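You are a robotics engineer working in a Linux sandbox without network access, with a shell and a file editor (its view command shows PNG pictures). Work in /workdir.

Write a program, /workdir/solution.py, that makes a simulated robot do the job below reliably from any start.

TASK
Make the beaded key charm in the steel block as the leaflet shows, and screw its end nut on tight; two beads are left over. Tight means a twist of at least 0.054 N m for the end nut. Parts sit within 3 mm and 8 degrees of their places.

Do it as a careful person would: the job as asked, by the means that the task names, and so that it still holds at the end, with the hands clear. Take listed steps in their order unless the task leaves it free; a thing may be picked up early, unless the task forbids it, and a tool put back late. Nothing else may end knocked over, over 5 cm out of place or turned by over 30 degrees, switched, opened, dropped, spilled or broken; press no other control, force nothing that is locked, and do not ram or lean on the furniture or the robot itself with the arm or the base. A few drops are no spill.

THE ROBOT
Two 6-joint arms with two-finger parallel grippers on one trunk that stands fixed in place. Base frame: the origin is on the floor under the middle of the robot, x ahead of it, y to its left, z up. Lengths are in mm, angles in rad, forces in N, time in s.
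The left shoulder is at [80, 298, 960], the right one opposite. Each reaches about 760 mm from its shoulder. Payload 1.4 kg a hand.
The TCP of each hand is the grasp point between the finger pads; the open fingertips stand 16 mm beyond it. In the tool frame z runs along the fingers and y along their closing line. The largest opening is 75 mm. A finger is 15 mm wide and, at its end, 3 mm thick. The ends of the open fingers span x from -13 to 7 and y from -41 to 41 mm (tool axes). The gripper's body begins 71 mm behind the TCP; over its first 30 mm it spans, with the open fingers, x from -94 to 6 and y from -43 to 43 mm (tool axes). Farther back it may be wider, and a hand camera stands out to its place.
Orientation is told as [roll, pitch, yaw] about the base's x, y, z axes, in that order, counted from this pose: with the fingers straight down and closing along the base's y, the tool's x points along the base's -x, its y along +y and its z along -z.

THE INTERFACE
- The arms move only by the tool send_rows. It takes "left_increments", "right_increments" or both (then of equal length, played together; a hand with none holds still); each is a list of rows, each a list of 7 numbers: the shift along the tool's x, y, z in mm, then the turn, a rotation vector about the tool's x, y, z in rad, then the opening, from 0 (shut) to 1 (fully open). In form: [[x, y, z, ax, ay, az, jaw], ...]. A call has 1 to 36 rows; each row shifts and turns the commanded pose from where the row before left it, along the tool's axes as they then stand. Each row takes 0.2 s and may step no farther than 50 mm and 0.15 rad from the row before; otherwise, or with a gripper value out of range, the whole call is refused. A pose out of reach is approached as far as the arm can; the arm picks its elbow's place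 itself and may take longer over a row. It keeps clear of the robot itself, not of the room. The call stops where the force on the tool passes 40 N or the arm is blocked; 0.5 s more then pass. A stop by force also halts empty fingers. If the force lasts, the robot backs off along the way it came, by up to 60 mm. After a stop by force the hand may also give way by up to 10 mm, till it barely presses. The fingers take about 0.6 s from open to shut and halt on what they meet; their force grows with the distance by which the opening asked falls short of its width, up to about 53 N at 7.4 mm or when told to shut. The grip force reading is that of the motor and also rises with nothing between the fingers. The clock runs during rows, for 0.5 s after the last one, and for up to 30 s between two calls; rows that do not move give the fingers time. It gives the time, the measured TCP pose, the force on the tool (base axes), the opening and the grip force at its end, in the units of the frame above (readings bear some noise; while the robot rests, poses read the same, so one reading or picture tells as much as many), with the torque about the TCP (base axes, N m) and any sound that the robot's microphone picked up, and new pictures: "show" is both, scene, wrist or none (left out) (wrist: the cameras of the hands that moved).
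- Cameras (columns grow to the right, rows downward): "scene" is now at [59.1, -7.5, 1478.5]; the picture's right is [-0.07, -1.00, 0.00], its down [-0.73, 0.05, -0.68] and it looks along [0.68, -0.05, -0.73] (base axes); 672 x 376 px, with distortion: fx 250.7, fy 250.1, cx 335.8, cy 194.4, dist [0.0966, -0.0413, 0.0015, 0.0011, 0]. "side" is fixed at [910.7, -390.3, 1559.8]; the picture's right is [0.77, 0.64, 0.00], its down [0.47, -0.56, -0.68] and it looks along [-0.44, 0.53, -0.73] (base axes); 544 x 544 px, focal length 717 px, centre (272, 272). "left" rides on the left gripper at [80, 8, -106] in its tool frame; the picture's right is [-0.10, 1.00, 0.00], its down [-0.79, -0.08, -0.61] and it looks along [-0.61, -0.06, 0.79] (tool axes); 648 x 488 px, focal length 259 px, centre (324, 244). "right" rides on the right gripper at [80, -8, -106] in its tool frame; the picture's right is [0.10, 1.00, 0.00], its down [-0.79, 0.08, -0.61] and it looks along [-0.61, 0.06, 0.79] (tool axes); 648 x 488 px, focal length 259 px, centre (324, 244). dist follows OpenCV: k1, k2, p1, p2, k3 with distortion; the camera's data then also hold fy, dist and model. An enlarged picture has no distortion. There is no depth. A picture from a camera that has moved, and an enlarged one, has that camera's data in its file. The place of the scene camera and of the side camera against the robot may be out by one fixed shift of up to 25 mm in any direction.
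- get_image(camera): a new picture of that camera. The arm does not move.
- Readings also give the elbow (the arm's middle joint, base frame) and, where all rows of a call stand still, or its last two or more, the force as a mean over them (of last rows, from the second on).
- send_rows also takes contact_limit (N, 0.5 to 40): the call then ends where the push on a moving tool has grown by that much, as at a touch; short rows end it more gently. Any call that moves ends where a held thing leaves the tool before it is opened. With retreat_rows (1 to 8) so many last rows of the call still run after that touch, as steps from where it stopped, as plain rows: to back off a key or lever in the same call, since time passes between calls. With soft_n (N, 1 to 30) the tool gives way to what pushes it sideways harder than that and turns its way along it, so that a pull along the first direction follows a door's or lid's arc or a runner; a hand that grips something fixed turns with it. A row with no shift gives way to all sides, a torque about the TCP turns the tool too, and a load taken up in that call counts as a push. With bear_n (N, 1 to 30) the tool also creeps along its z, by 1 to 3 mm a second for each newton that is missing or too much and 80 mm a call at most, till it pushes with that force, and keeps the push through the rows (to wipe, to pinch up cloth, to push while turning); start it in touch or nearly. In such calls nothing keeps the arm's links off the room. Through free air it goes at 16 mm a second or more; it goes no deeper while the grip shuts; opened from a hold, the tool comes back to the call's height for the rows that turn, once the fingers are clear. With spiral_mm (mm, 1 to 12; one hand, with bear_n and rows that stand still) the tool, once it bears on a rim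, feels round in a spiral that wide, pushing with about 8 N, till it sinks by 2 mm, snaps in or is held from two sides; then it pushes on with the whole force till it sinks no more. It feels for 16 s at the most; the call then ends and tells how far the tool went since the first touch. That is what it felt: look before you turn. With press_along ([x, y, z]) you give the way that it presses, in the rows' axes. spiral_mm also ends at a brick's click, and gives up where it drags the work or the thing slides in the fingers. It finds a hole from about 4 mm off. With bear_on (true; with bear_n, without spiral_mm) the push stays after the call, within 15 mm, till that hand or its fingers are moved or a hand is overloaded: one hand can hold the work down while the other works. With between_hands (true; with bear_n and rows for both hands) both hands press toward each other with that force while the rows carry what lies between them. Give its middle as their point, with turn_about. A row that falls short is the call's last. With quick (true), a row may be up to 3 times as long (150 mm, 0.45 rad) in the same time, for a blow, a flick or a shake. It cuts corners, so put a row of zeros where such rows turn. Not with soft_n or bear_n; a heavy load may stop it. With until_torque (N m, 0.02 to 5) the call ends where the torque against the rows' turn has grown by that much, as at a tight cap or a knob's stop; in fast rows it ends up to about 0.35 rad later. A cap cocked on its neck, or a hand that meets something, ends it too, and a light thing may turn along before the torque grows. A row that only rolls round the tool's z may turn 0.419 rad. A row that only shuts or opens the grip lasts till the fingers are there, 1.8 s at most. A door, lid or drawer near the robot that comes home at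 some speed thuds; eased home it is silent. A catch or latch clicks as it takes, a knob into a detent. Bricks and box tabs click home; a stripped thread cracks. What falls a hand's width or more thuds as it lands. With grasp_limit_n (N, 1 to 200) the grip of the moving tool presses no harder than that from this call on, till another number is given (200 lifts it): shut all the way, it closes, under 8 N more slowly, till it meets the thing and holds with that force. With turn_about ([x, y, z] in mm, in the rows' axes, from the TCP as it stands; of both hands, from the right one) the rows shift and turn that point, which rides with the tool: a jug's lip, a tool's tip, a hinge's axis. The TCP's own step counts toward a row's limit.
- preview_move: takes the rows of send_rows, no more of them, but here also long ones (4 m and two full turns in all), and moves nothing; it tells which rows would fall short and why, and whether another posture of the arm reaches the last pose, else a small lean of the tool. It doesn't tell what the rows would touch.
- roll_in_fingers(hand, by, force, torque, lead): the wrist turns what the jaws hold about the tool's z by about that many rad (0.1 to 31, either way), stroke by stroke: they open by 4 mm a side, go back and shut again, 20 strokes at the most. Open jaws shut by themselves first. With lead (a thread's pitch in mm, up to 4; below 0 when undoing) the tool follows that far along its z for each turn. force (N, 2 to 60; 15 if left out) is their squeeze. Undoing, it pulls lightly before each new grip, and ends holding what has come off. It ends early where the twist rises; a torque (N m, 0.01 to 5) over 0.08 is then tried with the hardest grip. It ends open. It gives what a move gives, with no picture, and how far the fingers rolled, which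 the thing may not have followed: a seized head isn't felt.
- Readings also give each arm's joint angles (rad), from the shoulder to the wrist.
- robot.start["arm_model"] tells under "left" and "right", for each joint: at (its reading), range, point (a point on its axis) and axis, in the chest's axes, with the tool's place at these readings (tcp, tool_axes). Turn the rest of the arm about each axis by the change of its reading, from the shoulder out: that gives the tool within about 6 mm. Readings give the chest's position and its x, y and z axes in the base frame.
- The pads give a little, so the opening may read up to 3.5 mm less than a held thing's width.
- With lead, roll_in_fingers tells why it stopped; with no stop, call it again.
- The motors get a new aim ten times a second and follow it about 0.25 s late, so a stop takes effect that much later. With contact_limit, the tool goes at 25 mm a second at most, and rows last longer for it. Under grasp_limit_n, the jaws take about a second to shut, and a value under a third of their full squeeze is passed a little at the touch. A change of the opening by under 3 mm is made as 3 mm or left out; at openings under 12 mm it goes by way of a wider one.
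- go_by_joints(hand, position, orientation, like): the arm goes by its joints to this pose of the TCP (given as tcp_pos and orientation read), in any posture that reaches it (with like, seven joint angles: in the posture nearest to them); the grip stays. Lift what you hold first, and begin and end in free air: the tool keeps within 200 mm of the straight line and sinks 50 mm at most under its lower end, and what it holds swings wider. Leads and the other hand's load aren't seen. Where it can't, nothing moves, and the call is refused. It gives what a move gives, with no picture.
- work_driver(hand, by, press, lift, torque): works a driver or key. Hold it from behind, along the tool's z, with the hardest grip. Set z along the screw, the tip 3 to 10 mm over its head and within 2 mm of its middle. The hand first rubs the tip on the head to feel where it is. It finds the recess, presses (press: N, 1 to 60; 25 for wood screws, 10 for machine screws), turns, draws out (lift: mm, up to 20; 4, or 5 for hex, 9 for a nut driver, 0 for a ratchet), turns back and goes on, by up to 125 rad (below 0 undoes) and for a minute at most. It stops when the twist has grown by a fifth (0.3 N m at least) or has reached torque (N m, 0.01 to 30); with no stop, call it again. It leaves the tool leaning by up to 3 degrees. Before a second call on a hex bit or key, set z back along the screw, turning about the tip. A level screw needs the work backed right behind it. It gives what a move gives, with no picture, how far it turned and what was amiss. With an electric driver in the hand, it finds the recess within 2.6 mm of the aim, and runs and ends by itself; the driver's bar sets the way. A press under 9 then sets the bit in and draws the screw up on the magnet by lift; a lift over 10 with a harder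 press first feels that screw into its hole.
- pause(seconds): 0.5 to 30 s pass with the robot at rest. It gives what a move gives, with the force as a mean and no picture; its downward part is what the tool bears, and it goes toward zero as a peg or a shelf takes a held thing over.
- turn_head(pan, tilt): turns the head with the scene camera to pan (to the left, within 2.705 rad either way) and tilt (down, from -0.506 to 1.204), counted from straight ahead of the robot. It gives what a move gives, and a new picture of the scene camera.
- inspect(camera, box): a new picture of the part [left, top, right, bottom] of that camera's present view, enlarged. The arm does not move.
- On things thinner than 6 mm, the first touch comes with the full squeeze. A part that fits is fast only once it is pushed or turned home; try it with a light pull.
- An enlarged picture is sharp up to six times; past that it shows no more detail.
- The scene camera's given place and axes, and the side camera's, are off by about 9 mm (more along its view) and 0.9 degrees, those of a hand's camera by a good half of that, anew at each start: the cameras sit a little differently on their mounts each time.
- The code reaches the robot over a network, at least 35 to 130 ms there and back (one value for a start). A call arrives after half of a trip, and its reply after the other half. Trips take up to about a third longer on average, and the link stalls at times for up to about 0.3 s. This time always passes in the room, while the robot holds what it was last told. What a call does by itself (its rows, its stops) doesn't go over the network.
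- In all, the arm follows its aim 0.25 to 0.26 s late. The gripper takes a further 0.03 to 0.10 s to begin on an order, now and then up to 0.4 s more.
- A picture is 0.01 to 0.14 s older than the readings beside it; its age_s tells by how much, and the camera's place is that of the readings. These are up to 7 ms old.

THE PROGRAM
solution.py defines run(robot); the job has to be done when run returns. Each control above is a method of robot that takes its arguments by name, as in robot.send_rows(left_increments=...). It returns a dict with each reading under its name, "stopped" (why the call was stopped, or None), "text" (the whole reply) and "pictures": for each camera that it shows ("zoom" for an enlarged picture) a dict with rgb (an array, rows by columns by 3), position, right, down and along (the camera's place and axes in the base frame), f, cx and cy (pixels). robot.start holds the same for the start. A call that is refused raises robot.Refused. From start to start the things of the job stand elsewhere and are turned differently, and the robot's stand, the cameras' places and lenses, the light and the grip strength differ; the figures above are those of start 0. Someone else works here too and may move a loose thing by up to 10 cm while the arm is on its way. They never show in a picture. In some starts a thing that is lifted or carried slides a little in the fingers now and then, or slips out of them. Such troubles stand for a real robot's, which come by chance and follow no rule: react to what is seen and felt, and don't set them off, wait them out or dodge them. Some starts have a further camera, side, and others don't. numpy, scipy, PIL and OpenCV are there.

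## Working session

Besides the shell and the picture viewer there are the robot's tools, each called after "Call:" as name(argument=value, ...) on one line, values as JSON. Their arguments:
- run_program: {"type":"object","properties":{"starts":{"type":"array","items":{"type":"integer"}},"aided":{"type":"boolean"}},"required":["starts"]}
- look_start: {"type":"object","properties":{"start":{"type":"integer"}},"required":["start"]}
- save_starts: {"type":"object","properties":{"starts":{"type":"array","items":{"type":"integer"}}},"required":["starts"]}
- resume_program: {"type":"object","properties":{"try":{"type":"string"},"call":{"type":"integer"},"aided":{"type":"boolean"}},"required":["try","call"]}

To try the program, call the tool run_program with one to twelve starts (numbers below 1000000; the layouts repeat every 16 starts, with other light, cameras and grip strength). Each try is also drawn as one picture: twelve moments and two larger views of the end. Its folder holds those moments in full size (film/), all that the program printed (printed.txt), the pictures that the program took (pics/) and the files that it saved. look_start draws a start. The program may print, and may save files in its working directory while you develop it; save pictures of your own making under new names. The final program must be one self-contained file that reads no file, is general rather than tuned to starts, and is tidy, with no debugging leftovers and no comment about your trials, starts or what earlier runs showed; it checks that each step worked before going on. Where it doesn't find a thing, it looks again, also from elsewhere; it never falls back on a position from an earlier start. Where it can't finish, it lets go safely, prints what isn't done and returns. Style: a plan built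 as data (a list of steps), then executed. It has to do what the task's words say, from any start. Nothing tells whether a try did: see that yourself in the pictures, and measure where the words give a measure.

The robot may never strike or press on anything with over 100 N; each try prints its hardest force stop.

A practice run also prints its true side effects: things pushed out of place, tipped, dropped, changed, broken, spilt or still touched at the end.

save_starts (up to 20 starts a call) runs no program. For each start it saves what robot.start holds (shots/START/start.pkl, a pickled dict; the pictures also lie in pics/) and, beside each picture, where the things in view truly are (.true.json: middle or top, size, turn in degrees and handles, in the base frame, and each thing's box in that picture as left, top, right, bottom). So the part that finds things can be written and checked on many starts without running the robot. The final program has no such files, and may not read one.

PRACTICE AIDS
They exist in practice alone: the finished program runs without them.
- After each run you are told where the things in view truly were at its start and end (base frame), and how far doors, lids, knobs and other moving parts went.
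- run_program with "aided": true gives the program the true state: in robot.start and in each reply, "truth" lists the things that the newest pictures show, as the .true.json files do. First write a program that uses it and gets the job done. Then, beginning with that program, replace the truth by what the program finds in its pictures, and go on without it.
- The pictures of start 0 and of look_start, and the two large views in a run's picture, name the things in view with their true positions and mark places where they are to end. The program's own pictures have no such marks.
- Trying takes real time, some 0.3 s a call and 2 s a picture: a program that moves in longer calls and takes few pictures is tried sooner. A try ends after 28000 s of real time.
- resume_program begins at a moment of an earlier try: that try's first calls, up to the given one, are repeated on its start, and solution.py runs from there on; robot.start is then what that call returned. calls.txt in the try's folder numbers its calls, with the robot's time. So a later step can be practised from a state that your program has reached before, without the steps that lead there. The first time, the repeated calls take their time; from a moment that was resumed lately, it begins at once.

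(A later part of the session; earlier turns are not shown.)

```bash
cd /workdir; cat src/10_geometry.py src/20_vision.py
```

```text
"""Makes the beaded key charm: bar into the block, seven beads onto it, end nut screwed tight.

The head camera finds the things. Each arm's true geometry is then measured against the block and
the boards. Every part is measured again from close by before it is taken, and once more in the
fingers, by both hand cameras, before it is put in its place. Lengths are in mm.
"""
from dataclasses import dataclass, field
from functools import cached_property, lru_cache

import cv2
import numpy as np
from numpy.lib.stride_tricks import sliding_window_view
from scipy.optimize import linear_sum_assignment
from scipy.spatial.distance import cdist
from scipy.spatial.transform import Rotation

# ---------------------------------------------------------------------------------- geometry

EYE = np.eye(3)
UP = EYE[2]
DOWNWARD = np.diag([-1.0, 1.0, -1.0])
TABLE = 740.0
rad = np.radians


class Trouble(Exception):
    """A step did not work; it may work when it is tried afresh."""


class Setback(Trouble):
    """The step before has come undone."""


def norm(v):
    return np.linalg.norm(v, axis=-1)


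def unit(v):
    return v / np.maximum(norm(v), 1e-9)[..., None]


def dot(a, b):
    return (a * b).sum(-1)


def rotate(R, v):
    return np.einsum('...ij,...j->...i', R, v)


def about(axis, angle):
    """Turns about the x (0), y (1) or z (2) axis, by one angle or by an array of them."""
    R = np.zeros(np.shape(angle) + (3, 3))
    i, j = (axis + 1) % 3, (axis + 2) % 3
    R[..., axis, axis] = 1
    R[..., i, i] = R[..., j, j] = np.cos(angle)
    R[..., j, i] = np.sin(angle)
    R[..., i, j] = -R[..., j, i]
    return R


def turn(vector):
    return Rotation.from_rotvec(vector).as_matrix()


def turn_of(R):
    return Rotation.from_matrix(R).as_rotvec()


def swing(a, b):
    """The shortest turn that takes the direction a to the direction b."""
    axis = np.cross(a, b)
    return turn(unit(axis) * np.arctan2(norm(axis), dot(a, b))[..., None])


def degrees_between(a, b):
    return np.degrees(np.arccos(np.clip(dot(unit(a), unit(b)), -1, 1)))


def heading(v):
    return np.arctan2(v[..., 1], v[..., 0])


def hand(yaw, lean, roll=0.0):
    """Tool axes for fingers that lean out of the vertical toward the heading yaw (all in rad)."""
    return about(2, yaw) @ about(1, -np.asarray(lean)) @ about(0, roll) @ DOWNWARD


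def grid(*ranges):
    """All combinations of the ranges, as one flat array for each."""
    return [g.ravel() for g in np.meshgrid(*ranges, indexing='ij')]


class Pose:
    """A rigid frame, or an array of them: place p and axes R."""

    def __init__(self, p, R=EYE):
        p, R = np.asarray(p, float), np.asarray(R, float)
        count = np.broadcast_shapes(p.shape[:-1], R.shape[:-2])
        self.p, self.R = np.broadcast_to(p, count + (3,)), np.broadcast_to(R, count + (3, 3))

    def __matmul__(self, other):
        return Pose(self.p + rotate(self.R, other.p), self.R @ other.R)

    def __getitem__(self, index):
        return Pose(self.p[index], self.R[index])

    def __len__(self):
        return len(self.p)

    @property
    def z(self):
        return self.R[..., 2]

    def inverse(self):
        back = np.swapaxes(self.R, -1, -2)
        return Pose(-rotate(back, self.p), back)

    def at(self, point):
        return self.p + rotate(self.R, np.asarray(point, float))

    def place(self, points):
        return self.p[..., None, :] + points @ np.swapaxes(self.R, -1, -2)

    def local(self, points):
        return (points - self.p) @ self.R

    def moved(self, shift):
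        return Pose(self.p + shift, self.R)

    def turned(self, R, centre):
        return Pose(centre + rotate(R, self.p - centre), R @ self.R)

    def nudged(self, step):
        """Shifted by step[:3] and turned by step[3:], both in the frame's own axes."""
        return self @ Pose(step[:3], turn(step[3:]))

    def toward(self, other, share):
        return Pose(self.p + share * (other.p - self.p), self.R @ turn(share * turn_of(self.R.T @ other.R)))


# ---------------------------------------------------------------------------------- the arms

SIDES = {'left': 1, 'right': -1}
SHOULDER, UPPER_ARM, FOREARM, WRIST = 20.0, 264.0, np.array([245.0, 0, 60]), 74.0
FLANGE_TO_TCP = np.array([-44.0, 0, -166.3])
JOINT_LOW = np.array([-2.0, -1.536, -1.536, -3.107, -1.536, -2.059])
JOINT_HIGH = np.array([2.0, 2.059, 1.3, -0.035, 1.536, 2.059])
FULL_OPENING = 75.0


def arm_base(side):
    return np.array([60.0, 300.0 * SIDES[side], 960.0])


def arm_chain(side, q):
    """Shoulder, elbow, both wrist joints and the tool's pose at the joint angles q."""
    R = about(2, q[..., 0])
    points = [arm_base(side) + SHOULDER * R[..., 0]]
    for joint, link in ((1, UPPER_ARM * UP), (2, FOREARM), (3, -WRIST * UP)):
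        R = R @ about(1, q[..., joint])
        points.append(points[-1] + R @ link)
    R = R @ about(0, q[..., 4]) @ about(2, q[..., 5])
    return points, Pose(points[-1] + R @ FLANGE_TO_TCP, R @ DOWNWARD)


def tool_at(side, q):
    return arm_chain(side, q)[1]


def joints_for(side, tool):
    """Joint angles, elbow up, that put the tool at a pose; nan where it is out of reach."""
    wrist = tool.at(FLANGE_TO_TCP) - arm_base(side)
    yaw = heading(wrist)
    M = about(2, -yaw) @ tool.R @ DOWNWARD
    pitch = np.arctan2(M[..., 0, 2], M[..., 2, 2])
    out = norm(wrist[..., :2]) - SHOULDER + WRIST * np.sin(pitch)
    rise = wrist[..., 2] + WRIST * np.cos(pitch)
    forearm = norm(FOREARM)
    cosine = (out ** 2 + rise ** 2 - UPPER_ARM ** 2 - forearm ** 2) / (2 * UPPER_ARM * forearm)
    bend = np.arccos(np.where(np.abs(cosine) <= 1, cosine, np.nan))
    shoulder = np.arctan2(out, rise) - np.arctan2(forearm * np.sin(bend), UPPER_ARM + forearm * np.cos(bend))
    elbow = bend - np.arctan2(FOREARM[0], FOREARM[2])
    return np.stack([yaw, shoulder, elbow, pitch - shoulder - elbow, np.arcsin(np.clip(-M[..., 1, 2], -1, 1)),
                     np.arctan2(M[..., 1, 0], M[..., 1, 1])], -1)


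def joint_room(q, stretched=-1.05):
    """How far, in rad, the tightest joint is from its limit, or the elbow from the angle that counts as stretched."""
    low = np.where(np.arange(6) == 2, stretched, JOINT_LOW)
    return np.nan_to_num(np.minimum(q - low, JOINT_HIGH - q).min(-1), nan=-1.0)


@dataclass
class Calibration:
    """How an arm truly stands against what its readings tell, and where its camera (eye) sits on the tool."""
    side: str
    eye: Pose
    errors: np.ndarray = field(default_factory=lambda: np.zeros(17))
    SPREAD = np.r_[rad([1, 1, 1, 3, 3, 3]), 10, 10, 10, rad([0.6, 0.6]), 2.5, 2.5, 2.5, rad([0.5, 0.5, 0.5])]

    def __post_init__(self):
        self.offsets, shift, tilt, slip, twist = np.split(self.errors, [6, 9, 11, 14])
        self.base = Pose(shift).turned(turn([*tilt, 0]), arm_base(self.side))
        self.twist = Pose(slip, turn(twist))

    def tool(self, q):
        return self.base @ tool_at(self.side, q + self.offsets) @ self.twist

    def joints(self, tool):
        return joints_for(self.side, self.base.inverse() @ tool @ self.twist.inverse()) - self.offsets

    def camera(self, q):
        return self.tool(q) @ self.eye


# ---------------------------------------------------------------------------------- pictures

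CHANNELS = np.array([[1 / 3, 1 / 3, 1 / 3], [0.7, -0.7, 0], [0.35, 0.35, -0.7]], np.float32)
DIRECTIONS = 24
FAINT = 0.06


def sample(image, uv):
    """The image between its pixels; zero outside it."""
    shape = uv.shape[:-1] + image.shape[2:]
    if not uv.size:
        return np.zeros(shape)
    return cv2.remap(image, uv.reshape(len(uv), -1, 2).astype(np.float32), None, cv2.INTER_LINEAR).reshape(shape)


def camera_pose(picture):
    axes = np.array([picture['right'], picture['down'], picture['along']], float).T
    left, _, right = np.linalg.svd(axes)
    return Pose(picture['position'], left @ right)


class View:
    """A picture without distortion, the pose of its camera, and which of its pixels are of use."""

    def __init__(self, rgb, pose, f, centre, free=None):
        self.rgb, self.pose, self.f, self.centre = rgb, pose, f, np.asarray(centre, float)
        self.free = np.ones(rgb.shape[:2], np.float32) if free is None else free

    @classmethod
    def of(cls, picture, pose):
        return cls(picture['rgb'].astype(np.float32), pose, picture['f'], [picture['cx'] - 0.5, picture['cy'] - 0.5])

    def project(self, points):
        local = self.pose.local(points)
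        return self.centre + self.f * local[..., :2] / np.maximum(local[..., 2:], 1)

    def ray(self, uv):
        flat = (uv - self.centre) / self.f
        return np.concatenate([flat, np.ones_like(flat[..., :1])], -1) @ self.pose.R.T

    def on_level(self, uv, height):
        ray = self.ray(uv)
        return self.pose.p + ray * ((height - self.pose.p[2]) / np.minimum(ray[..., 2], -1e-3))[..., None]

    def scale(self, point):
        """Pixels to the mm at that point."""
        return self.f / max(self.pose.local(point)[2], 1.0)

    def shows(self, points):
        return sample(self.free, self.project(np.reshape(points, (-1, 3)))) > 0.5

    def without(self, solids, margin):
        """The view less the pixels that these convex things, grown by a margin in mm, take."""
        free = self.free.copy()
        for solid in solids:
            solid = solid[self.pose.local(solid)[:, 2] > 5]
            if len(solid) > 2:
                outline = cv2.convexHull(np.round(self.project(solid)).astype(np.int32))
                cv2.fillConvexPoly(free, outline, 0)
                cv2.polylines(free, [outline], True, 0, int(2 * margin * self.scale(solid.mean(0))) + 1)
        return View(self.rgb, self.pose, self.f, self.centre, free)

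    def patch(self, point, size, scale, R=None):
        """What the camera would show round a point if it faced it, or had the axes R; size in mm."""
        R = swing(self.pose.z, unit(point - self.pose.p)) @ self.pose.R if R is None else R
        pose = Pose(self.pose.p, R)
        local = pose.local(point)
        scale = min(scale, self.scale(point) * 1.3)
        width, height = (np.broadcast_to(size, 2) * scale).astype(int)
        out = View(np.zeros((height, width, 3), np.float32), pose, scale * local[2],
                   np.array([width, height]) / 2 - scale * local[:2])
        uv = self.project(pose.p + 100 * out.ray(np.stack(np.meshgrid(np.arange(width), np.arange(height)), -1)))
        blur = 0.4 * self.scale(point) / scale
        out.rgb = sample(cv2.GaussianBlur(self.rgb, (0, 0), blur) if blur > 0.5 else self.rgb, uv)
        out.free = (sample(self.free, uv) > 0.99).astype(np.float32)
        return out

    @cached_property
    def slopes(self):
        """The picture's gradients along u and v, scaled to the height of a step; and its brightness."""
        image = cv2.GaussianBlur(self.rgb @ CHANNELS.T, (0, 0), 0.8)
        usable = cv2.erode(self.free, np.ones((5, 5)))[..., None]
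        du, dv = (0.4 * usable * cv2.Sobel(image, cv2.CV_32F, *order) for order in ((1, 0), (0, 1)))
        return du, dv, cv2.GaussianBlur(image[..., 0], (0, 0), 3) + 25

    @cached_property
    def evidence(self):
        """How much each pixel speaks for an edge: [any or bright side known, direction, v, u]."""
        du, dv, level = self.slopes
        total = np.sqrt(dot(du, du) + dot(dv, dv)) + 1e-6
        crest = cv2.dilate(total, np.ones((5, 5)))
        ridge = total / (crest + FAINT * level)
        maps = np.empty((2, DIRECTIONS) + total.shape, np.float32)
        for k in range(DIRECTIONS):
            angle = 2 * np.pi * k / DIRECTIONS
            across = du * float(np.cos(angle)) + dv * float(np.sin(angle))
            maps[0, k] = ridge * (norm(across) / total) ** 8
            maps[1, k] = maps[0, k] * np.sign(across[..., 0])
        return (maps - 0.2) * self.free


# ---------------------------------------------------------------------------------- shapes

@dataclass
class Edges:
    """Short pieces of edge. A sided one is brighter to its right; faces tell when it is in sight."""
    ends: np.ndarray
    weight: np.ndarray
    sided: np.ndarray
    faces: np.ndarray

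    def __getitem__(self, index):
        return Edges(self.ends[index], self.weight[index], self.sided[index], self.faces[index])

    @staticmethod
    def along(path, faces, weight=1.0, sided=False, step=1.0):
        """The pieces of a path of points, between faces with these normals (one pair for each leg)."""
        path = np.asarray(path, float)
        lengths = norm(np.diff(path, axis=0))
        marks = np.r_[0, np.cumsum(lengths)]
        at = np.linspace(0, marks[-1], max(int(marks[-1] / step), 1) + 1)
        points = np.stack([np.interp(at, marks, column) for column in path.T], -1)
        legs = np.searchsorted(marks, (at[1:] + at[:-1]) / 2) - 1
        return Edges(np.stack([points[:-1], points[1:]], 1), np.full(len(legs), weight), np.full(len(legs), sided),
                     np.broadcast_to(faces, (len(lengths), 2, 3))[legs])

    @staticmethod
    def joined(many):
        return Edges(*(np.concatenate([getattr(e, name) for e in many]) for name in ('ends', 'weight', 'sided', 'faces')))


@dataclass
class Shape:
    """What can be seen of a thing: the outlines of convex solids, stacked along z, and marks such as creases."""
    solids: list
    marks: list = field(default_factory=list)
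    step: float = 1.0
    dark: bool = False

    @cached_property
    def all_marks(self):
        return Edges.joined(self.marks)

    @cached_property
    def points(self):
        return np.concatenate(self.solids or [self.all_marks.ends[:, 0]])

    def edges(self, view, pose):
        """The pieces in sight, with their middles and normals in the picture; the weight goes by length."""
        eye, found, hulls = pose.local(view.pose.p), [], []
        for solid in self.solids:
            corners = view.project(pose.place(solid))
            order = cv2.convexHull(corners.astype(np.float32), returnPoints=False)[:, 0]
            hulls.append(corners[np.r_[order, order[0]]])
            found.append(Edges.along(solid[np.r_[order, order[0]]], UP, sided=self.dark, step=self.step))
        if self.marks:
            marks = self.all_marks
            found.append(marks[dot(marks.faces, unit(eye - marks.ends[:, :1])).min(1) > 0.12])
        edges = Edges.joined(found)
        uv = view.project(pose.place(edges.ends))
        for solid, hull in zip(self.solids, hulls) if len(hulls) > 1 else ():
            low, high, z = solid[:, 2].min(), solid[:, 2].max(), edges.ends[:, 0, 2]
            beyond = (z < low + 0.01) & (eye[2] > low) | (z > high - 0.01) & (eye[2] < high)
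            inside = dot(uv.mean(1)[:, None] - hull[1:], unit(np.diff(hull, axis=0)[:, ::-1] * [1, -1])).max(1) < -1
            edges, uv = edges[~(beyond & inside)], uv[~(beyond & inside)]
        run = uv[:, 1] - uv[:, 0]
        edges.weight = edges.weight * norm(run) / view.scale(pose.p)
        return edges, uv.mean(1), unit(run[:, ::-1] * [1, -1])


def ring(radius, z, sides=32):
    """A closed polygon about the z axis, clockwise from above; radius is that of its flats."""
    angle = -2 * np.pi * (np.arange(sides + 1) + 0.5) / sides
    reach = radius / np.cos(np.pi / sides) if sides < 16 else radius
    return np.stack([reach * np.cos(angle), reach * np.sin(angle), np.full(sides + 1, z)], -1)


def rectangle(length, width, z):
    return ring(0.5, z, 4) * [length, width, 1]


def prism(length, width, low, high):
    return np.concatenate([rectangle(length, width, low), rectangle(length, width, high)])


def lathe(profile, sides=32):
    return np.concatenate([ring(radius, z, sides) for radius, z in profile])


def creases(rings, weight, step=1.0):
    """The creases of a solid that is made of these rings, from the bottom up, and has flat ends."""
    rings = np.array(rings)
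    walls = unit(np.cross(np.diff(rings, axis=0)[:, :-1], np.diff(rings, axis=1)[:-1]))
    caps = np.broadcast_to(UP, walls.shape[1:])[None]
    normals = np.concatenate([-caps, walls, caps])
    marks = [Edges.along(path, np.stack(normals[k:k + 2], 1), weight, step=step) for k, path in enumerate(rings)]
    if walls.shape[1] < 16:
        marks += [Edges.along(rings[:, k], walls[:, [k - 1, k]], weight, step=step) for k in range(walls.shape[1])]
    return marks


def mouth(path, end, weight=1.5, step=0.7):
    """The rim of a dark opening in the upper (end 1) or lower (-1) face."""
    return Edges.along(path[::end], end * UP, weight, True, step)


# ---------------------------------------------------------------------------------- finding and fitting

def search(view, shape, poses, reach):
    """Slides the shape over the picture by up to reach mm (or so far across and so far down), in each of the poses.

    Gives the best score for each, and the poses shifted to where they had it.
    """
    pixels = (np.broadcast_to(reach, 2) * view.scale(poses.p[0])).astype(int)
    padded = np.pad(view.evidence, [(0, 0), (0, 0)] + [(n + 1, n + 1) for n in pixels[::-1]])
    windows = sliding_window_view(padded, 2 * pixels[::-1] + 1, axis=(2, 3))
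    limit = np.array(windows.shape[3:1:-1]) - 1
    scores, shifts = np.zeros(len(poses)), np.zeros((len(poses), 3))
    for k in range(len(poses)):
        edges, uv, normal = shape.edges(view, poses[k])
        u, v = np.clip(np.round(uv).astype(int) + 1, 0, limit).T
        direction = np.round(heading(normal) * DIRECTIONS / (2 * np.pi)).astype(int) % DIRECTIONS
        total = np.tensordot(edges.weight.astype(np.float32), windows[edges.sided.astype(int), direction, v, u], 1)
        _, scores[k], _, where = cv2.minMaxLoc(total)
        shifts[k, :2] = (np.array(where) - pixels) / view.scale(poses.p[k])
    return scores, poses.moved(shifts @ view.pose.R.T)


@dataclass
class Match:
    """Points of a shape and the picture's edges that they belong on."""
    view: View
    points: np.ndarray
    targets: np.ndarray
    normals: np.ndarray
    weight: np.ndarray
    length: float

    def misses(self, pose):
        return dot(self.view.project(pose.place(self.points)) - self.targets, self.normals)

    def support(self, pose):
        """The length of edge, in mm, that the picture bears out."""
        return (self.weight * np.exp(-0.5 * self.misses(pose) ** 2)).sum()


def match(view, shape, pose, reach):
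    """For each piece of the shape's edges, the likeliest edge in the picture within reach pixels."""
    edges, uv, normal = shape.edges(view, pose)
    steps = np.arange(-reach - 1, reach + 1.1, 0.5)
    line = uv[:, None] + steps[:, None] * normal[:, None]
    du, dv, level = (sample(image, line) for image in view.slopes)
    across = du * normal[:, None, :1] + dv * normal[:, None, 1:]
    strength = norm(across)
    merit = strength / (strength + FAINT * level + 1e-6) * (strength ** 2 / (dot(du, du) + dot(dv, dv) + 1e-6)) ** 4
    merit[edges.sided[:, None] & (across[..., 0] < 0)] = 0
    before, here, after = strength[:, :-2], strength[:, 1:-1], strength[:, 2:]
    merit = merit[:, 1:-1] * ((here >= before) & (here > after))
    best = np.arange(len(uv)), (merit * np.exp(-0.5 * (steps[1:-1] / reach) ** 2)).argmax(1)
    offset = steps[1:-1][best[1]] + 0.25 * ((after - before) / np.maximum(2 * here - before - after, 1e-6))[best]
    return Match(view, edges.ends.mean(1), uv + offset[:, None] * normal, normal, edges.weight * merit[best],
                 (edges.weight * sample(view.free, uv)).sum())


def solve(misses, weight, x, spread, noise, rounds=3):
    """Robust least squares in x, which is expected near 0 with the given spread."""
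    for _ in range(rounds):
        error = misses(x)
        slope = np.stack([misses(x + 1e-4 * s * e) - error for s, e in zip(spread, np.eye(len(x)))], 1) / 1e-4
        step = np.zeros(len(x))
        for _ in range(4):
            trust = weight / (noise ** 2 + (error + slope @ step) ** 2)
            step = -np.linalg.solve(slope.T @ (trust[:, None] * slope) + np.eye(len(x)),
                                    slope.T @ (trust * error) + x / spread)
        x = x + step * spread
    return x


def fit(sights, poses, spread, reaches=(6, 4, 2.5, 1.5)):
    """Draws shapes onto the edges of pictures. sights are pairs of view and shape; poses(x) has a pose for each."""
    spread = np.asarray(spread, float)
    x = np.zeros(len(spread))
    for reach in reaches:
        matches = [match(view, shape, pose, reach) for (view, shape), pose in zip(sights, poses(x))]
        weight = np.concatenate([m.weight / (4 * shape.step) for m, (_, shape) in zip(matches, sights)])
        x = solve(lambda x: np.concatenate([m.misses(pose) for m, pose in zip(matches, poses(x))]),
                  weight, x, spread, reach / 3, rounds=1)
    return x, matches


@dataclass
class Seen:
    """A thing as several views show it: its pose in each, and the share of its edges that each bears out."""
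    views: list
    poses: Pose
    quality: np.ndarray
    score: float

    @property
    def sights(self):
        return unit(self.poses.p - np.array([view.pose.p for view in self.views]))


def observe(views, shape, guesses, reach, freedom=0.12, tries=4):
    """Finds a shape, turned alike in all views, within reach mm of one of the guessed poses (one reach, or two for each view)."""
    points = guesses[::max(len(guesses) // 20, 1)].place(shape.points).reshape(-1, 3)
    middle = (points.min(0) + points.max(0)) / 2
    size = 2 * (norm(points - middle).max() + np.max(reach) + 3)
    fine = [view.patch(middle, size, 6) for view in views]
    found = [search(view.patch(middle, size, 2.5), shape, guesses, its_reach)
             for view, its_reach in zip(fine, np.broadcast_to(reach, (len(views), 2)))]
    totals = sum(scores for scores, _ in found)
    results = []
    for _ in range(min(tries, len(guesses))):
        best = totals.argmax()
        totals[np.einsum('kij,ij->k', guesses.R, guesses.R[best]) > 1 + 2 * np.cos(2 * freedom)] -= 1e3
        start = Pose([poses.p[best] for _, poses in found], guesses.R[best])
        axes = np.array([view.pose.R for view in fine])

        def poses(x):
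            return Pose(start.p + rotate(axes, x[3:].reshape(-1, 3)), turn(x[:3]) @ start.R)

        x, matches = fit([(view, shape) for view in fine], poses, np.r_[[freedom] * 3, [2, 2, 3] * len(views)])
        support = np.array([m.support(pose) for m, pose in zip(matches, poses(x))])
        length = np.array([m.length for m in matches])
        results.append(Seen(fine, poses(x), support / np.maximum(length, 20), (support - 0.2 * length).sum()))
    return max(results, key=lambda seen: seen.score)


def fuse(points, directions, along, across):
    """The likeliest place, from points that are each known to within along in their direction and across else."""
    outer = directions[:, :, None] * directions[:, None, :]
    trust = outer / np.reshape(along, (-1, 1, 1)) ** 2 + (EYE - outer) / np.reshape(across, (-1, 1, 1)) ** 2
    return np.linalg.solve(trust.sum(0), rotate(trust, points).sum(0))


def triangulate(points, sights):
    """Where two lines of sight through these points cross as seen from above, and how high each is there."""
    ahead = np.linalg.solve(sights[:, :2].T * [1, -1], (points[1] - points[0])[:2])
    crossing = points + ahead[:, None] * sights
    return crossing[0, :2], crossing[:, 2]
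```

```bash
cd /workdir; cat src/30_things.py src/40_survey.py src/50_calibration.py
```

```text
# ---------------------------------------------------------------------------------- the things of the job

BLOCK_SIZE, BOARD_SIZE = (80.0, 60.0, 28.0), (150.0, 130.0, 6.0)
STAND = np.array([-40.0, 37.0, 22.0])
BORE, NUT_BORE = 2.55, 2.2
SLOT = mouth(rectangle(17, 5, BLOCK_SIZE[2]), 1, 1.0, 2.0)
BLOCK = Shape([prism(*BLOCK_SIZE[:2], 0, BLOCK_SIZE[2])],
              creases([rectangle(*BLOCK_SIZE[:2], z) for z in (0, BLOCK_SIZE[2])], 1.0, 4.0) + [SLOT], 4.0)
BLOCK_TOP = Shape([rectangle(*BLOCK_SIZE)], [SLOT], 5.0)
BOARD = Shape([prism(142, 122, BOARD_SIZE[2] - 1, BOARD_SIZE[2])], step=6.0, dark=True)


def on_table(x, y, yaw):
    return Pose([x, y, TABLE], about(2, yaw))


def slid(pose, step):
    """A pose shifted by step[:2] on the table and turned by step[2] about the vertical."""
    return Pose(pose.p + [step[0], step[1], 0], about(2, step[2]) @ pose.R)


def hole(end, height, sides=32):
    return mouth(ring(BORE if sides > 6 else 2.3, end * (height / 2 - 0.8), sides), end)


def chamfered(radius, height, flat, band, sides=32):
    """A bead with a straight band round its middle and a chamfer from there to each flat end."""
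    rings = [ring(r, z, sides) for r, z in ((flat, -height / 2), (radius, -band / 2), (radius, band / 2), (flat, height / 2))]
    return Shape([np.concatenate(rings)], creases(rings, 0.6) + [hole(end, height, sides) for end in (1, -1)])


def ball(radius, height):
    angles = np.linspace(-1, 1, 11) * np.arcsin(height / 2 / radius)
    return Shape([lathe(radius * np.stack([np.cos(angles), np.sin(angles)], 1))], [hole(end, height) for end in (1, -1)])


def directions(step, limit):
    """Evenly spread directions, up to limit degrees from the vertical."""
    return np.array([hand(yaw, rad(tilt))[:, 2] * -1 for tilt in np.arange(0, limit + 1, step)
                     for yaw in np.linspace(0, 2 * np.pi, max(1, round(360 / step * np.sin(rad(tilt)))), endpoint=False)])


@dataclass(eq=False)
class Kind:
    """A kind of part. Its z axis is the one that runs up the rod; width is what the fingers close on.

    The outline of a rounded one hardly tells how it is turned.
    """
    name: str
    shape: Shape
    width: float
    height: float
    colour: tuple
    rounded: bool = False
    faceted: bool = False
    one_way: bool = False

    @property
    def points(self):
        return self.shape.points

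    @property
    def thinnest(self):
        return min(self.width, self.height)

    @cached_property
    def turns(self):
        """All ways in which it may be turned, as far as they look different."""
        axes = swing(UP, unit(directions(12.85, 180 if self.one_way else 90) + [1e-6, 0, 0]))
        return (axes[:, None] @ about(2, rad(np.arange(0, 60, 15) if self.faceted else [0]))).reshape(-1, 3, 3)


NUT_PROFILE = [(5, -7.5), (7, -6.2), (8, -3.6), (8, 2.5), (7, 5.3), (4.7, 6.8), (2.5, 7.5)]
BRASS = Kind('brass spacer bead', chamfered(8, 10, 6, 6), 15.5, 10, (0.17, -0.52, -0.25))
BIRCH = Kind('round birch bead', ball(10.5, 18), 20.5, 18, (0.15, -0.26, -0.15), rounded=True)
TEAL = Kind('teal faceted bead', chamfered(10, 17, 6.5, 9, 6), 20, 17, (-0.82, 0.07, -0.55), faceted=True)
WHITE = Kind('white disc bead', chamfered(12.5, 11, 10.5, 7), 24.5, 11, (-0.03, 0.02, 0.3))
RED = Kind('round red bead', ball(9.5, 16), 18.5, 16, (0.95, 0.05, -0.8), rounded=True)
WALNUT = Kind('walnut barrel bead', chamfered(8, 20, 5.5, 15), 15.5, 20, (0.26, -0.15, -1.0))
BLUE = Kind('round blue bead', ball(10, 17), 19.5, 17, (-0.31, 0.58, -0.65), rounded=True)
YELLOW = Kind('yellow faceted bead', chamfered(9, 15, 5.8, 8, 6), 18, 15, (0.21, -1.06, -0.35), faceted=True)
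NUT = Kind('end nut', Shape([lathe(NUT_PROFILE)], [mouth(ring(NUT_BORE, -6.7), -1)]), 15.5, 15, (0, 0, -0.2),
           rounded=True, one_way=True)

ROD, TAB, COLLAR, THREAD = 113.0, 15.7, 3.0, 7.0
PITCH, THREAD_TURNS, NUT_ENDS = 0.7, 6, 0.7


def rod(low, high=ROD):
    """The bar's rod between two heights over the underside of its collar."""
    return lathe([(2, low), (2, high - 1), (1.2, high)], 16)


def bar_shape(length):
    """The bar's tab with its eye, its collar and so much of its rod."""
    tab = np.array([rectangle(width, 4, z) for width, z in ((10, -TAB), (16, 3 - TAB), (16, 0))])
    corners = [Edges.along(tab[:, k], np.sign(tab[0, k]) * EYE[:2]) for k in range(4)]
    eye = [Edges.along(ring(3.6, 2 * face)[:, [0, 2, 1]] - 8.3 * UP, face * EYE[1]) for face in (1, -1)]
    collar = [ring(radius, z) for radius, z in ((8, 0), (8, COLLAR - 0.6), (7.4, COLLAR))]
    return Shape([np.concatenate(tab), np.concatenate(collar), rod(COLLAR, length)], corners + eye + creases(collar, 0.6))


def slot_rim(chamfer, facing):
    """The inner (facing -1) or outer (1) rim of the slot's mouth; it bounds the dark on the far or the near side."""
    path = rectangle(16.6 + 2 * chamfer, 4.7 + 2 * chamfer, chamfer - 0.4)
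    return Edges.along(path, facing * unit(np.cross(UP, np.diff(path, axis=0)))[:, None], 1.0, True, 0.5)


BAR = Kind('charm bar', bar_shape(ROD), 4, ROD + TAB, (0, 0, 0), one_way=True)
BAR_FOOT = bar_shape(30)
STANDING_BAR = Shape(BAR.shape.solids[1:], step=2.0)
LYING_BAR = Shape(BAR.shape.solids, step=3.0)
OPEN_SLOT = Shape([], [slot_rim(0, -1), slot_rim(0.4, 1)])
SEATED_BAR = Shape(BAR_FOOT.solids[1:])

BEADS = [BRASS, BIRCH, TEAL, WHITE, RED, WALNUT, BRASS]
CHARM = [BAR, *BEADS, NUT]
LEFT_OVER = [BLUE, YELLOW]


# ---------------------------------------------------------------------------------- the survey

PLAN_AXES = about(2, np.pi / 2) @ DOWNWARD


def find_flat(view, top, shape, near, reach, boards):
    """The block or a board within reach mm of a place, from its top face: shape, pose and match. None if not there."""
    plan = view.patch(near + top.points[:, 2].max() * UP, 2 * np.array(reach) + 200, 0.35, PLAN_AXES)
    plan = plan.without([pose.place(prism(*BOARD_SIZE[:2], 0, BOARD_SIZE[2])) for _, pose, _ in boards], 4)
    scores, poses = search(plan, top, Pose(near, about(2, rad(np.arange(0, 180, 4)))), reach)
    start = poses[scores.argmax()]
    sight = unit(start.p - view.pose.p)
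    x, (found,) = fit([(view, shape)], lambda x: [slid(start, x).moved(x[3] * sight)], (5, 5, 0.1, 40), (5, 4, 2.5, 1.5))
    seen = found.support(slid(start, x).moved(x[3] * sight)) > 0.33 * max(found.length, 100)
    return (shape, slid(start, x), found) if seen else None


def find_landmarks(view, middle, block_near=None):
    """The block and both boards; at first the block is sought between the boards. None unless all three are there."""
    boards = []
    for _ in range(2):
        board = find_flat(view, BOARD, BOARD, middle, (480, 280), boards)
        if board is None:
            return None
        boards.append(board)
    near = (boards[0][1].p + boards[1][1].p) / 2 if block_near is None else block_near
    block = find_flat(view, BLOCK_TOP, BLOCK, near, (120, 120), boards)
    return block and [block, *boards]


LEAFLET_CORNERS = np.array([(40, 210, 130), (0, 210, 0), (0, -210, 0), (40, -210, 130)], float)
LEAFLET = Shape([], [Edges.along(LEAFLET_CORNERS, -EYE[0], 1.0, True, 6.0)], 6.0)


def find_leaflet(view, block):
    """The pose of the middle of the leaflet's foot; None if no leaflet stands near."""
    middle = block.p + [200, 0, 0]
    plan = view.patch(middle + [100, 0, 0], (1000, 700), 0.6, PLAN_AXES)
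    scores, poses = search(plan, LEAFLET, Pose(middle, about(2, rad(np.arange(-35, 36, 1.5)))), 160)
    start = poses[scores.argmax()]
    x, (found,) = fit([(view, LEAFLET)], lambda x: [slid(start, x)], (5, 5, 0.03), (4, 2.5))
    return slid(start, x) if found.weight.sum() > 0.3 * found.length else None


@dataclass
class Spot:
    """Something about as round and as large as a bead."""
    view: View
    place: np.ndarray
    roundness: float
    colour: np.ndarray


def colour_at(view, place, grey):
    """Redness, blueness and brightness round a place, against the colour grey of the table."""
    u, v = grid(*[np.linspace(-5, 5, 9) * view.scale(place)] * 2)
    red, green, blue = np.log((np.median(sample(view.rgb, view.project(place) + np.stack([u, v], 1)), 0) + 10) / (grey + 10))
    return np.array([red - green, blue - green, (red + green + blue) / 3])


def colour_misfit(kind, colour):
    """How unlike a kind a colour is; about 1 for the right kind."""
    wanted = np.array(kind.colour)
    return norm((colour - wanted) / np.r_[0.07 + 0.17 * np.abs(wanted[:2]), 0.35])


def gleam(view):
    """How evenly the picture, at a pixel to the mm, brightens toward each pixel: near 1 on a shiny ball, 0.5 on a line."""
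    du, dv, level = view.slopes
    slope = np.stack([du[..., 0], dv[..., 0]], -1) / level[..., None]
    slope /= norm(slope)[..., None] + 0.03
    v, u = np.mgrid[-7:8, -7:8]
    distance = np.hypot(u, v)
    weight = ((distance > 1.5) & (distance < 6.5)) / np.maximum(distance, 1) ** 2
    return -sum(cv2.filter2D(slope[..., k], -1, way * weight) for k, way in enumerate((u, v))) / (weight * distance).sum()


def round_spots(view, grey, room):
    patch = view.patch(view.on_level(np.array(view.free.shape[::-1]) / 2, TABLE), 520, 1.0)
    evidence = np.pad(patch.evidence[0], ((0, 0), (16, 16), (16, 16)))
    height, width = patch.free.shape
    best = np.zeros((height, width), np.float32)
    for radius in np.arange(6.5, 14, 0.75):
        total = np.zeros_like(best)
        for k in range(DIRECTIONS):
            u, v = np.round(16 + radius * about(2, 2 * np.pi * k / DIRECTIONS)[:2, 0]).astype(int)
            total += evidence[k, v:v + height, u:u + width]
        best = np.maximum(best, total / DIRECTIONS)
    best += np.maximum(cv2.dilate(gleam(patch), np.ones((7, 7))) - 0.5, 0)
    best = cv2.GaussianBlur(best, (0, 0), 0.8) * cv2.erode(patch.free, np.ones((13, 13)))
    v, u = np.nonzero((best == cv2.dilate(best, np.ones((15, 15)))) & (best > 0.07))
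    places = room.on_ground(patch, np.stack([u, v], 1), 8)
    return [Spot(view, place, roundness, colour_at(view, place, grey)) for place, roundness in zip(places, best[v, u])]


def distinct(spots):
    kept = []
    for spot in sorted(spots, key=lambda s: -s.roundness):
        if all(norm(spot.place - other.place) > 12 for other in kept):
            kept.append(spot)
    return kept[:30]


def find_thread(view, tip, reach):
    """The rod's tip within reach mm of a guess, from the ribs of its thread over the smooth shaft; None if not seen."""
    sight = unit(tip - view.pose.p)
    right = unit(np.cross(sight, UP))
    base = tip - THREAD * UP + 2 * np.cross(right, UP)
    patch = view.patch(base, (2 * reach + 10, 2 * reach + 44), 8, np.stack([right, np.cross(sight, right), sight], 1))
    across = patch.scale(base)
    along = across * norm(sight[:2])
    grey = cv2.GaussianBlur(np.log(patch.rgb.mean(-1) + 25), (0, 0), 0.2 * across, sigmaY=0.5)
    ribs = np.abs(grey - cv2.GaussianBlur(grey, (1, 0), 0, sigmaY=0.3 * along))
    ribs = np.log(np.clip(cv2.GaussianBlur(ribs, (1, 0), 0, sigmaY=0.2 * along) / 0.004, 1, 10))
    ribs[cv2.erode(patch.free, np.ones((9, 5))) == 0] = 0.8

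    def mean(image, middle, width, top, bottom):
        shift = np.float32([[1, 0, -middle * across], [0, 1, -(top + bottom) / 2 * along]])
        return cv2.warpAffine(cv2.blur(image, (int(width * across) | 1, int((bottom - top) * along) | 1)), shift, image.shape[::-1])

    score = (mean(ribs, 0, 3.6, -5.5, 0) - mean(ribs, 0, 3, 0, 8) + (mean(ribs, 0, 3.6, -1.5, 0) - mean(ribs, 0, 3, 0, 1.5)) / 2
             + sum(1.5 * mean(patch.evidence[0, 0], side, 0.6, 0, 14) for side in (-2, 2)))
    (u, v), du, dv = np.round(patch.project(base)).astype(int), int(reach * across), int(reach * along)
    _, best, _, where = cv2.minMaxLoc(score[v - dv:v + dv + 1, u - du:u + du + 1])
    return tip + right * (where[0] - du) / across - UP * (where[1] - dv) / along if best > 1.6 else None


def find_hole(kind, view, centre):
    """The axes of a rounded part, if the view shows the sharp rim of its dark hole; else None."""
    grey = np.log(cv2.GaussianBlur(view.rgb.mean(-1), (0, 0), 0.15 * view.scale(centre)) + 10)
    axes = directions(3, 180)
    poses = Pose(centre, swing(UP, axes[dot(axes, unit(centre - view.pose.p)) > 0.3]))
    radius, z = NUT_BORE if kind is NUT else BORE, 0.8 - kind.height / 2
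    inside, outside = (view.project(poses.place(ring(*rim, 16))) for rim in ((radius - 0.5, z), (radius + 0.5, z - 0.4)))
    step = np.percentile((sample(grey, outside) - sample(grey, inside)) * sample(view.free, inside), 30, axis=1)
    return poses.R[step.argmax()] if step.max() > 0.3 else None


def find_standing_bar(views, boards):
    """The pose of the bar if it is in the stand, which is on one of the boards, toward one end or the other; else None."""
    upright = swing(UP, directions(3, 9))
    stands = [board @ Pose(STAND * [end, end, 1]) for board in boards for end in (1, -1)]
    found = [(observe([view], STANDING_BAR, Pose(stand.p, upright), 7, 0.02, 1), stand)
             for stand in stands for view in views if view.shows([stand.p, stand.p + 50 * UP]).all()]
    seen, stand = max(found, key=lambda option: option[0].score, default=(None, None))
    return stand if seen and seen.quality[0] > 0.35 and seen.score > 35 else None


def lying(yaw, spin, tilt=93):
    return about(2, rad(yaw)) @ about(1, rad(tilt)) @ about(2, rad(spin))


def find_fallen_bar(view, before, middle):
    """The rough pose of a bar that lies on the table in one view and did not in an earlier one; None if there is none."""
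    plan, old = (v.patch(middle + 9 * UP, (1100, 560), 0.7, PLAN_AXES) for v in (view, before))
    known = np.array([cv2.dilate(evidence, np.ones((3, 3))) for evidence in old.evidence[0]])
    plan.evidence = np.minimum(plan.evidence, np.maximum(plan.evidence - np.maximum(known, 0), 0))
    scores, poses = search(plan, LYING_BAR, Pose(middle + 9 * UP, lying(np.arange(0, 360, 2), 90)), (500, 230))
    return poses[scores.argmax()] if scores.max() > 15 else None


def identify(spots, kinds, ruled_out):
    """Which spot is which of the kinds: for each, how it is seen, or None."""
    cost, found = np.zeros((len(kinds), len(spots) + len(kinds))), {}
    for k, kind in enumerate(kinds):
        for s, spot in enumerate(spots):
            misfit = colour_misfit(kind, spot.colour)
            if misfit < 3.5 and not any(other is kind and norm(place - spot.place) < 15 for other, place in ruled_out):
                if (kind, s) not in found:
                    found[kind, s] = observe([spot.view], kind.shape, Pose(spot.place, kind.turns), 3, tries=2)
                cost[k, s] = min(0.05 * misfit ** 2 + 0.25 - found[kind, s].quality[0] - spot.roundness, 0)
    return [found[kinds[k], s] if cost[k, s] < 0 else None for k, s in zip(*linear_sum_assignment(cost))]


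# ---------------------------------------------------------------------------------- measuring the robot

FINGER_OUTLINE = np.array([(-32.1, 38.3, -19.7), (-17.9, 38, -0.3), (-5.7, 38.3, 16), (6.1, 38.3, 16), (6.1, 40.2, 15.9),
                           (8.2, 44.8, -15), (10.2, 52.6, -36)])
OPEN_FINGERS = Shape([], [Edges.along((FINGER_OUTLINE * [1, s, 1])[::s], unit(EYE[0] - UP), 1.0, True) for s in (1, -1)])
HEAD_SPREAD = np.array([15, 15, 22, 0.016, 0.016, 0.016])
LANDMARK_SPREAD = np.array([40, 40, 0.1])


def find_eye(pictures, given):
    """The camera's pose on the tool, from the open fingers, which stay dark in all of its pictures."""
    view = View.of({**pictures[0], 'rgb': np.max([p['rgb'] for p in pictures], 0)}, given)
    depths = Pose(np.arange(-16, 17, 4)[:, None] * unit(given.p))
    scores, poses = search(view.patch(np.zeros(3), (170, 100), 1.8), OPEN_FINGERS, depths, 16)
    start = poses[scores.argmax()]
    x, (found,) = fit([(view, OPEN_FINGERS)], lambda x: [start.nudged(x)], (4, 4, 4, 0.003, 0.001, 0.003), (4, 3, 2, 1.5))
    if found.support(start.nudged(x)) < 0.4 * found.length:
        raise Trouble('the fingers are not made out in the pictures')
    return start.nudged(x).inverse() @ given


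def beyond_fingers(picture, pose):
    """A whole picture of a hand's camera, without the part where the hand itself is."""
    view = View.of(picture, pose)
    view.free[205:, 120:550] = 0
    return view


def fit_landmarks(view, landmarks, reaches, start=Pose(np.zeros(3))):
    """Matches all landmarks in one picture; start is the motion that takes them to where it shows them."""
    def poses(x):
        moved = start @ view.pose.nudged(x[:6]) @ view.pose.inverse()
        return [moved @ slid(pose, x[6 + 3 * k:9 + 3 * k]) for k, (_, pose) in enumerate(landmarks)]

    spread = np.r_[10, 10, 10, 0.03, 0.03, 0.03, np.tile([1.0, 1.0, 0.005], len(landmarks))]
    x, matches = fit([(view, shape) for shape, _ in landmarks], poses, spread, reaches)
    return matches, np.array([m.support(pose) for m, pose in zip(matches, poses(x))])


def register(view, landmarks):
    """Matches the landmarks in a hand's picture whose pose is only roughly known."""
    block = landmarks[0][1]
    together = Shape([pose.place(shape.solids[0]) - block.p for shape, pose in landmarks], step=9.0, dark=True)
    pitch, yaw, roll, ahead = grid(rad([-7, 0, 7]), rad([-7, 0, 7]), rad(np.arange(-9, 10, 3)), (-25, 0, 25))
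    cameras = view.pose @ Pose(ahead[:, None] * UP, turn(np.stack([pitch, yaw, roll], 1)))
    coarse = view.patch(view.pose.at([0, -150, 300]), (760, 300), 0.45, view.pose.R)
    scores, poses = search(coarse, together, cameras @ view.pose.inverse() @ Pose(block.p), 30)
    tries = [fit_landmarks(view, landmarks, (7, 5, 3, 2, 1.5), poses[k] @ Pose(-block.p)) for k in np.argsort(-scores)[:5]]
    return max(tries, key=lambda t: t[1].sum())


@dataclass
class Sighting:
    """The landmarks as one picture shows them: from the head (side None), or from an arm at the joint angles q."""
    side: str
    q: np.ndarray
    given: Pose
    matches: list


def adjust(sightings, landmarks, arms):
    """The landmarks, the head camera's error and the arms' calibrations that agree best with all sightings."""
    sides = list(arms)
    sizes = np.cumsum([6, 3 * len(landmarks)] + [len(Calibration.SPREAD)] * len(sides))[:-1]

    def unpack(x):
        head, steps, *errors = np.split(x, sizes)
        placed = [(shape, slid(pose, step)) for (shape, pose), step in zip(landmarks, steps.reshape(-1, 3))]
        return placed, head, {side: Calibration(side, arms[side].eye, e) for side, e in zip(sides, errors)}

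    def misses(x):
        placed, head, fitted = unpack(x)
        found = []
        for s in sightings:
            back = (fitted[s.side].camera(s.q) if s.side else s.given.nudged(head)).inverse()
            found.append(np.concatenate([m.misses(m.view.pose @ back @ pose) for m, (_, pose) in zip(s.matches, placed)]))
        return found

    weights = [np.concatenate([m.weight for m in s.matches]) / 50 for s in sightings]
    spread = np.concatenate([HEAD_SPREAD, np.tile(LANDMARK_SPREAD, len(landmarks))] + [Calibration.SPREAD] * len(sides))
    x = np.zeros(len(spread))
    for noise in (20, 6, 2, 1, 1):
        x = solve(lambda x: np.concatenate(misses(x)), np.concatenate(weights), x, spread, noise, rounds=1)
    return *unpack(x), np.array([(w * (np.abs(m) < 1.5)).sum() for m, w in zip(misses(x), weights)])
```

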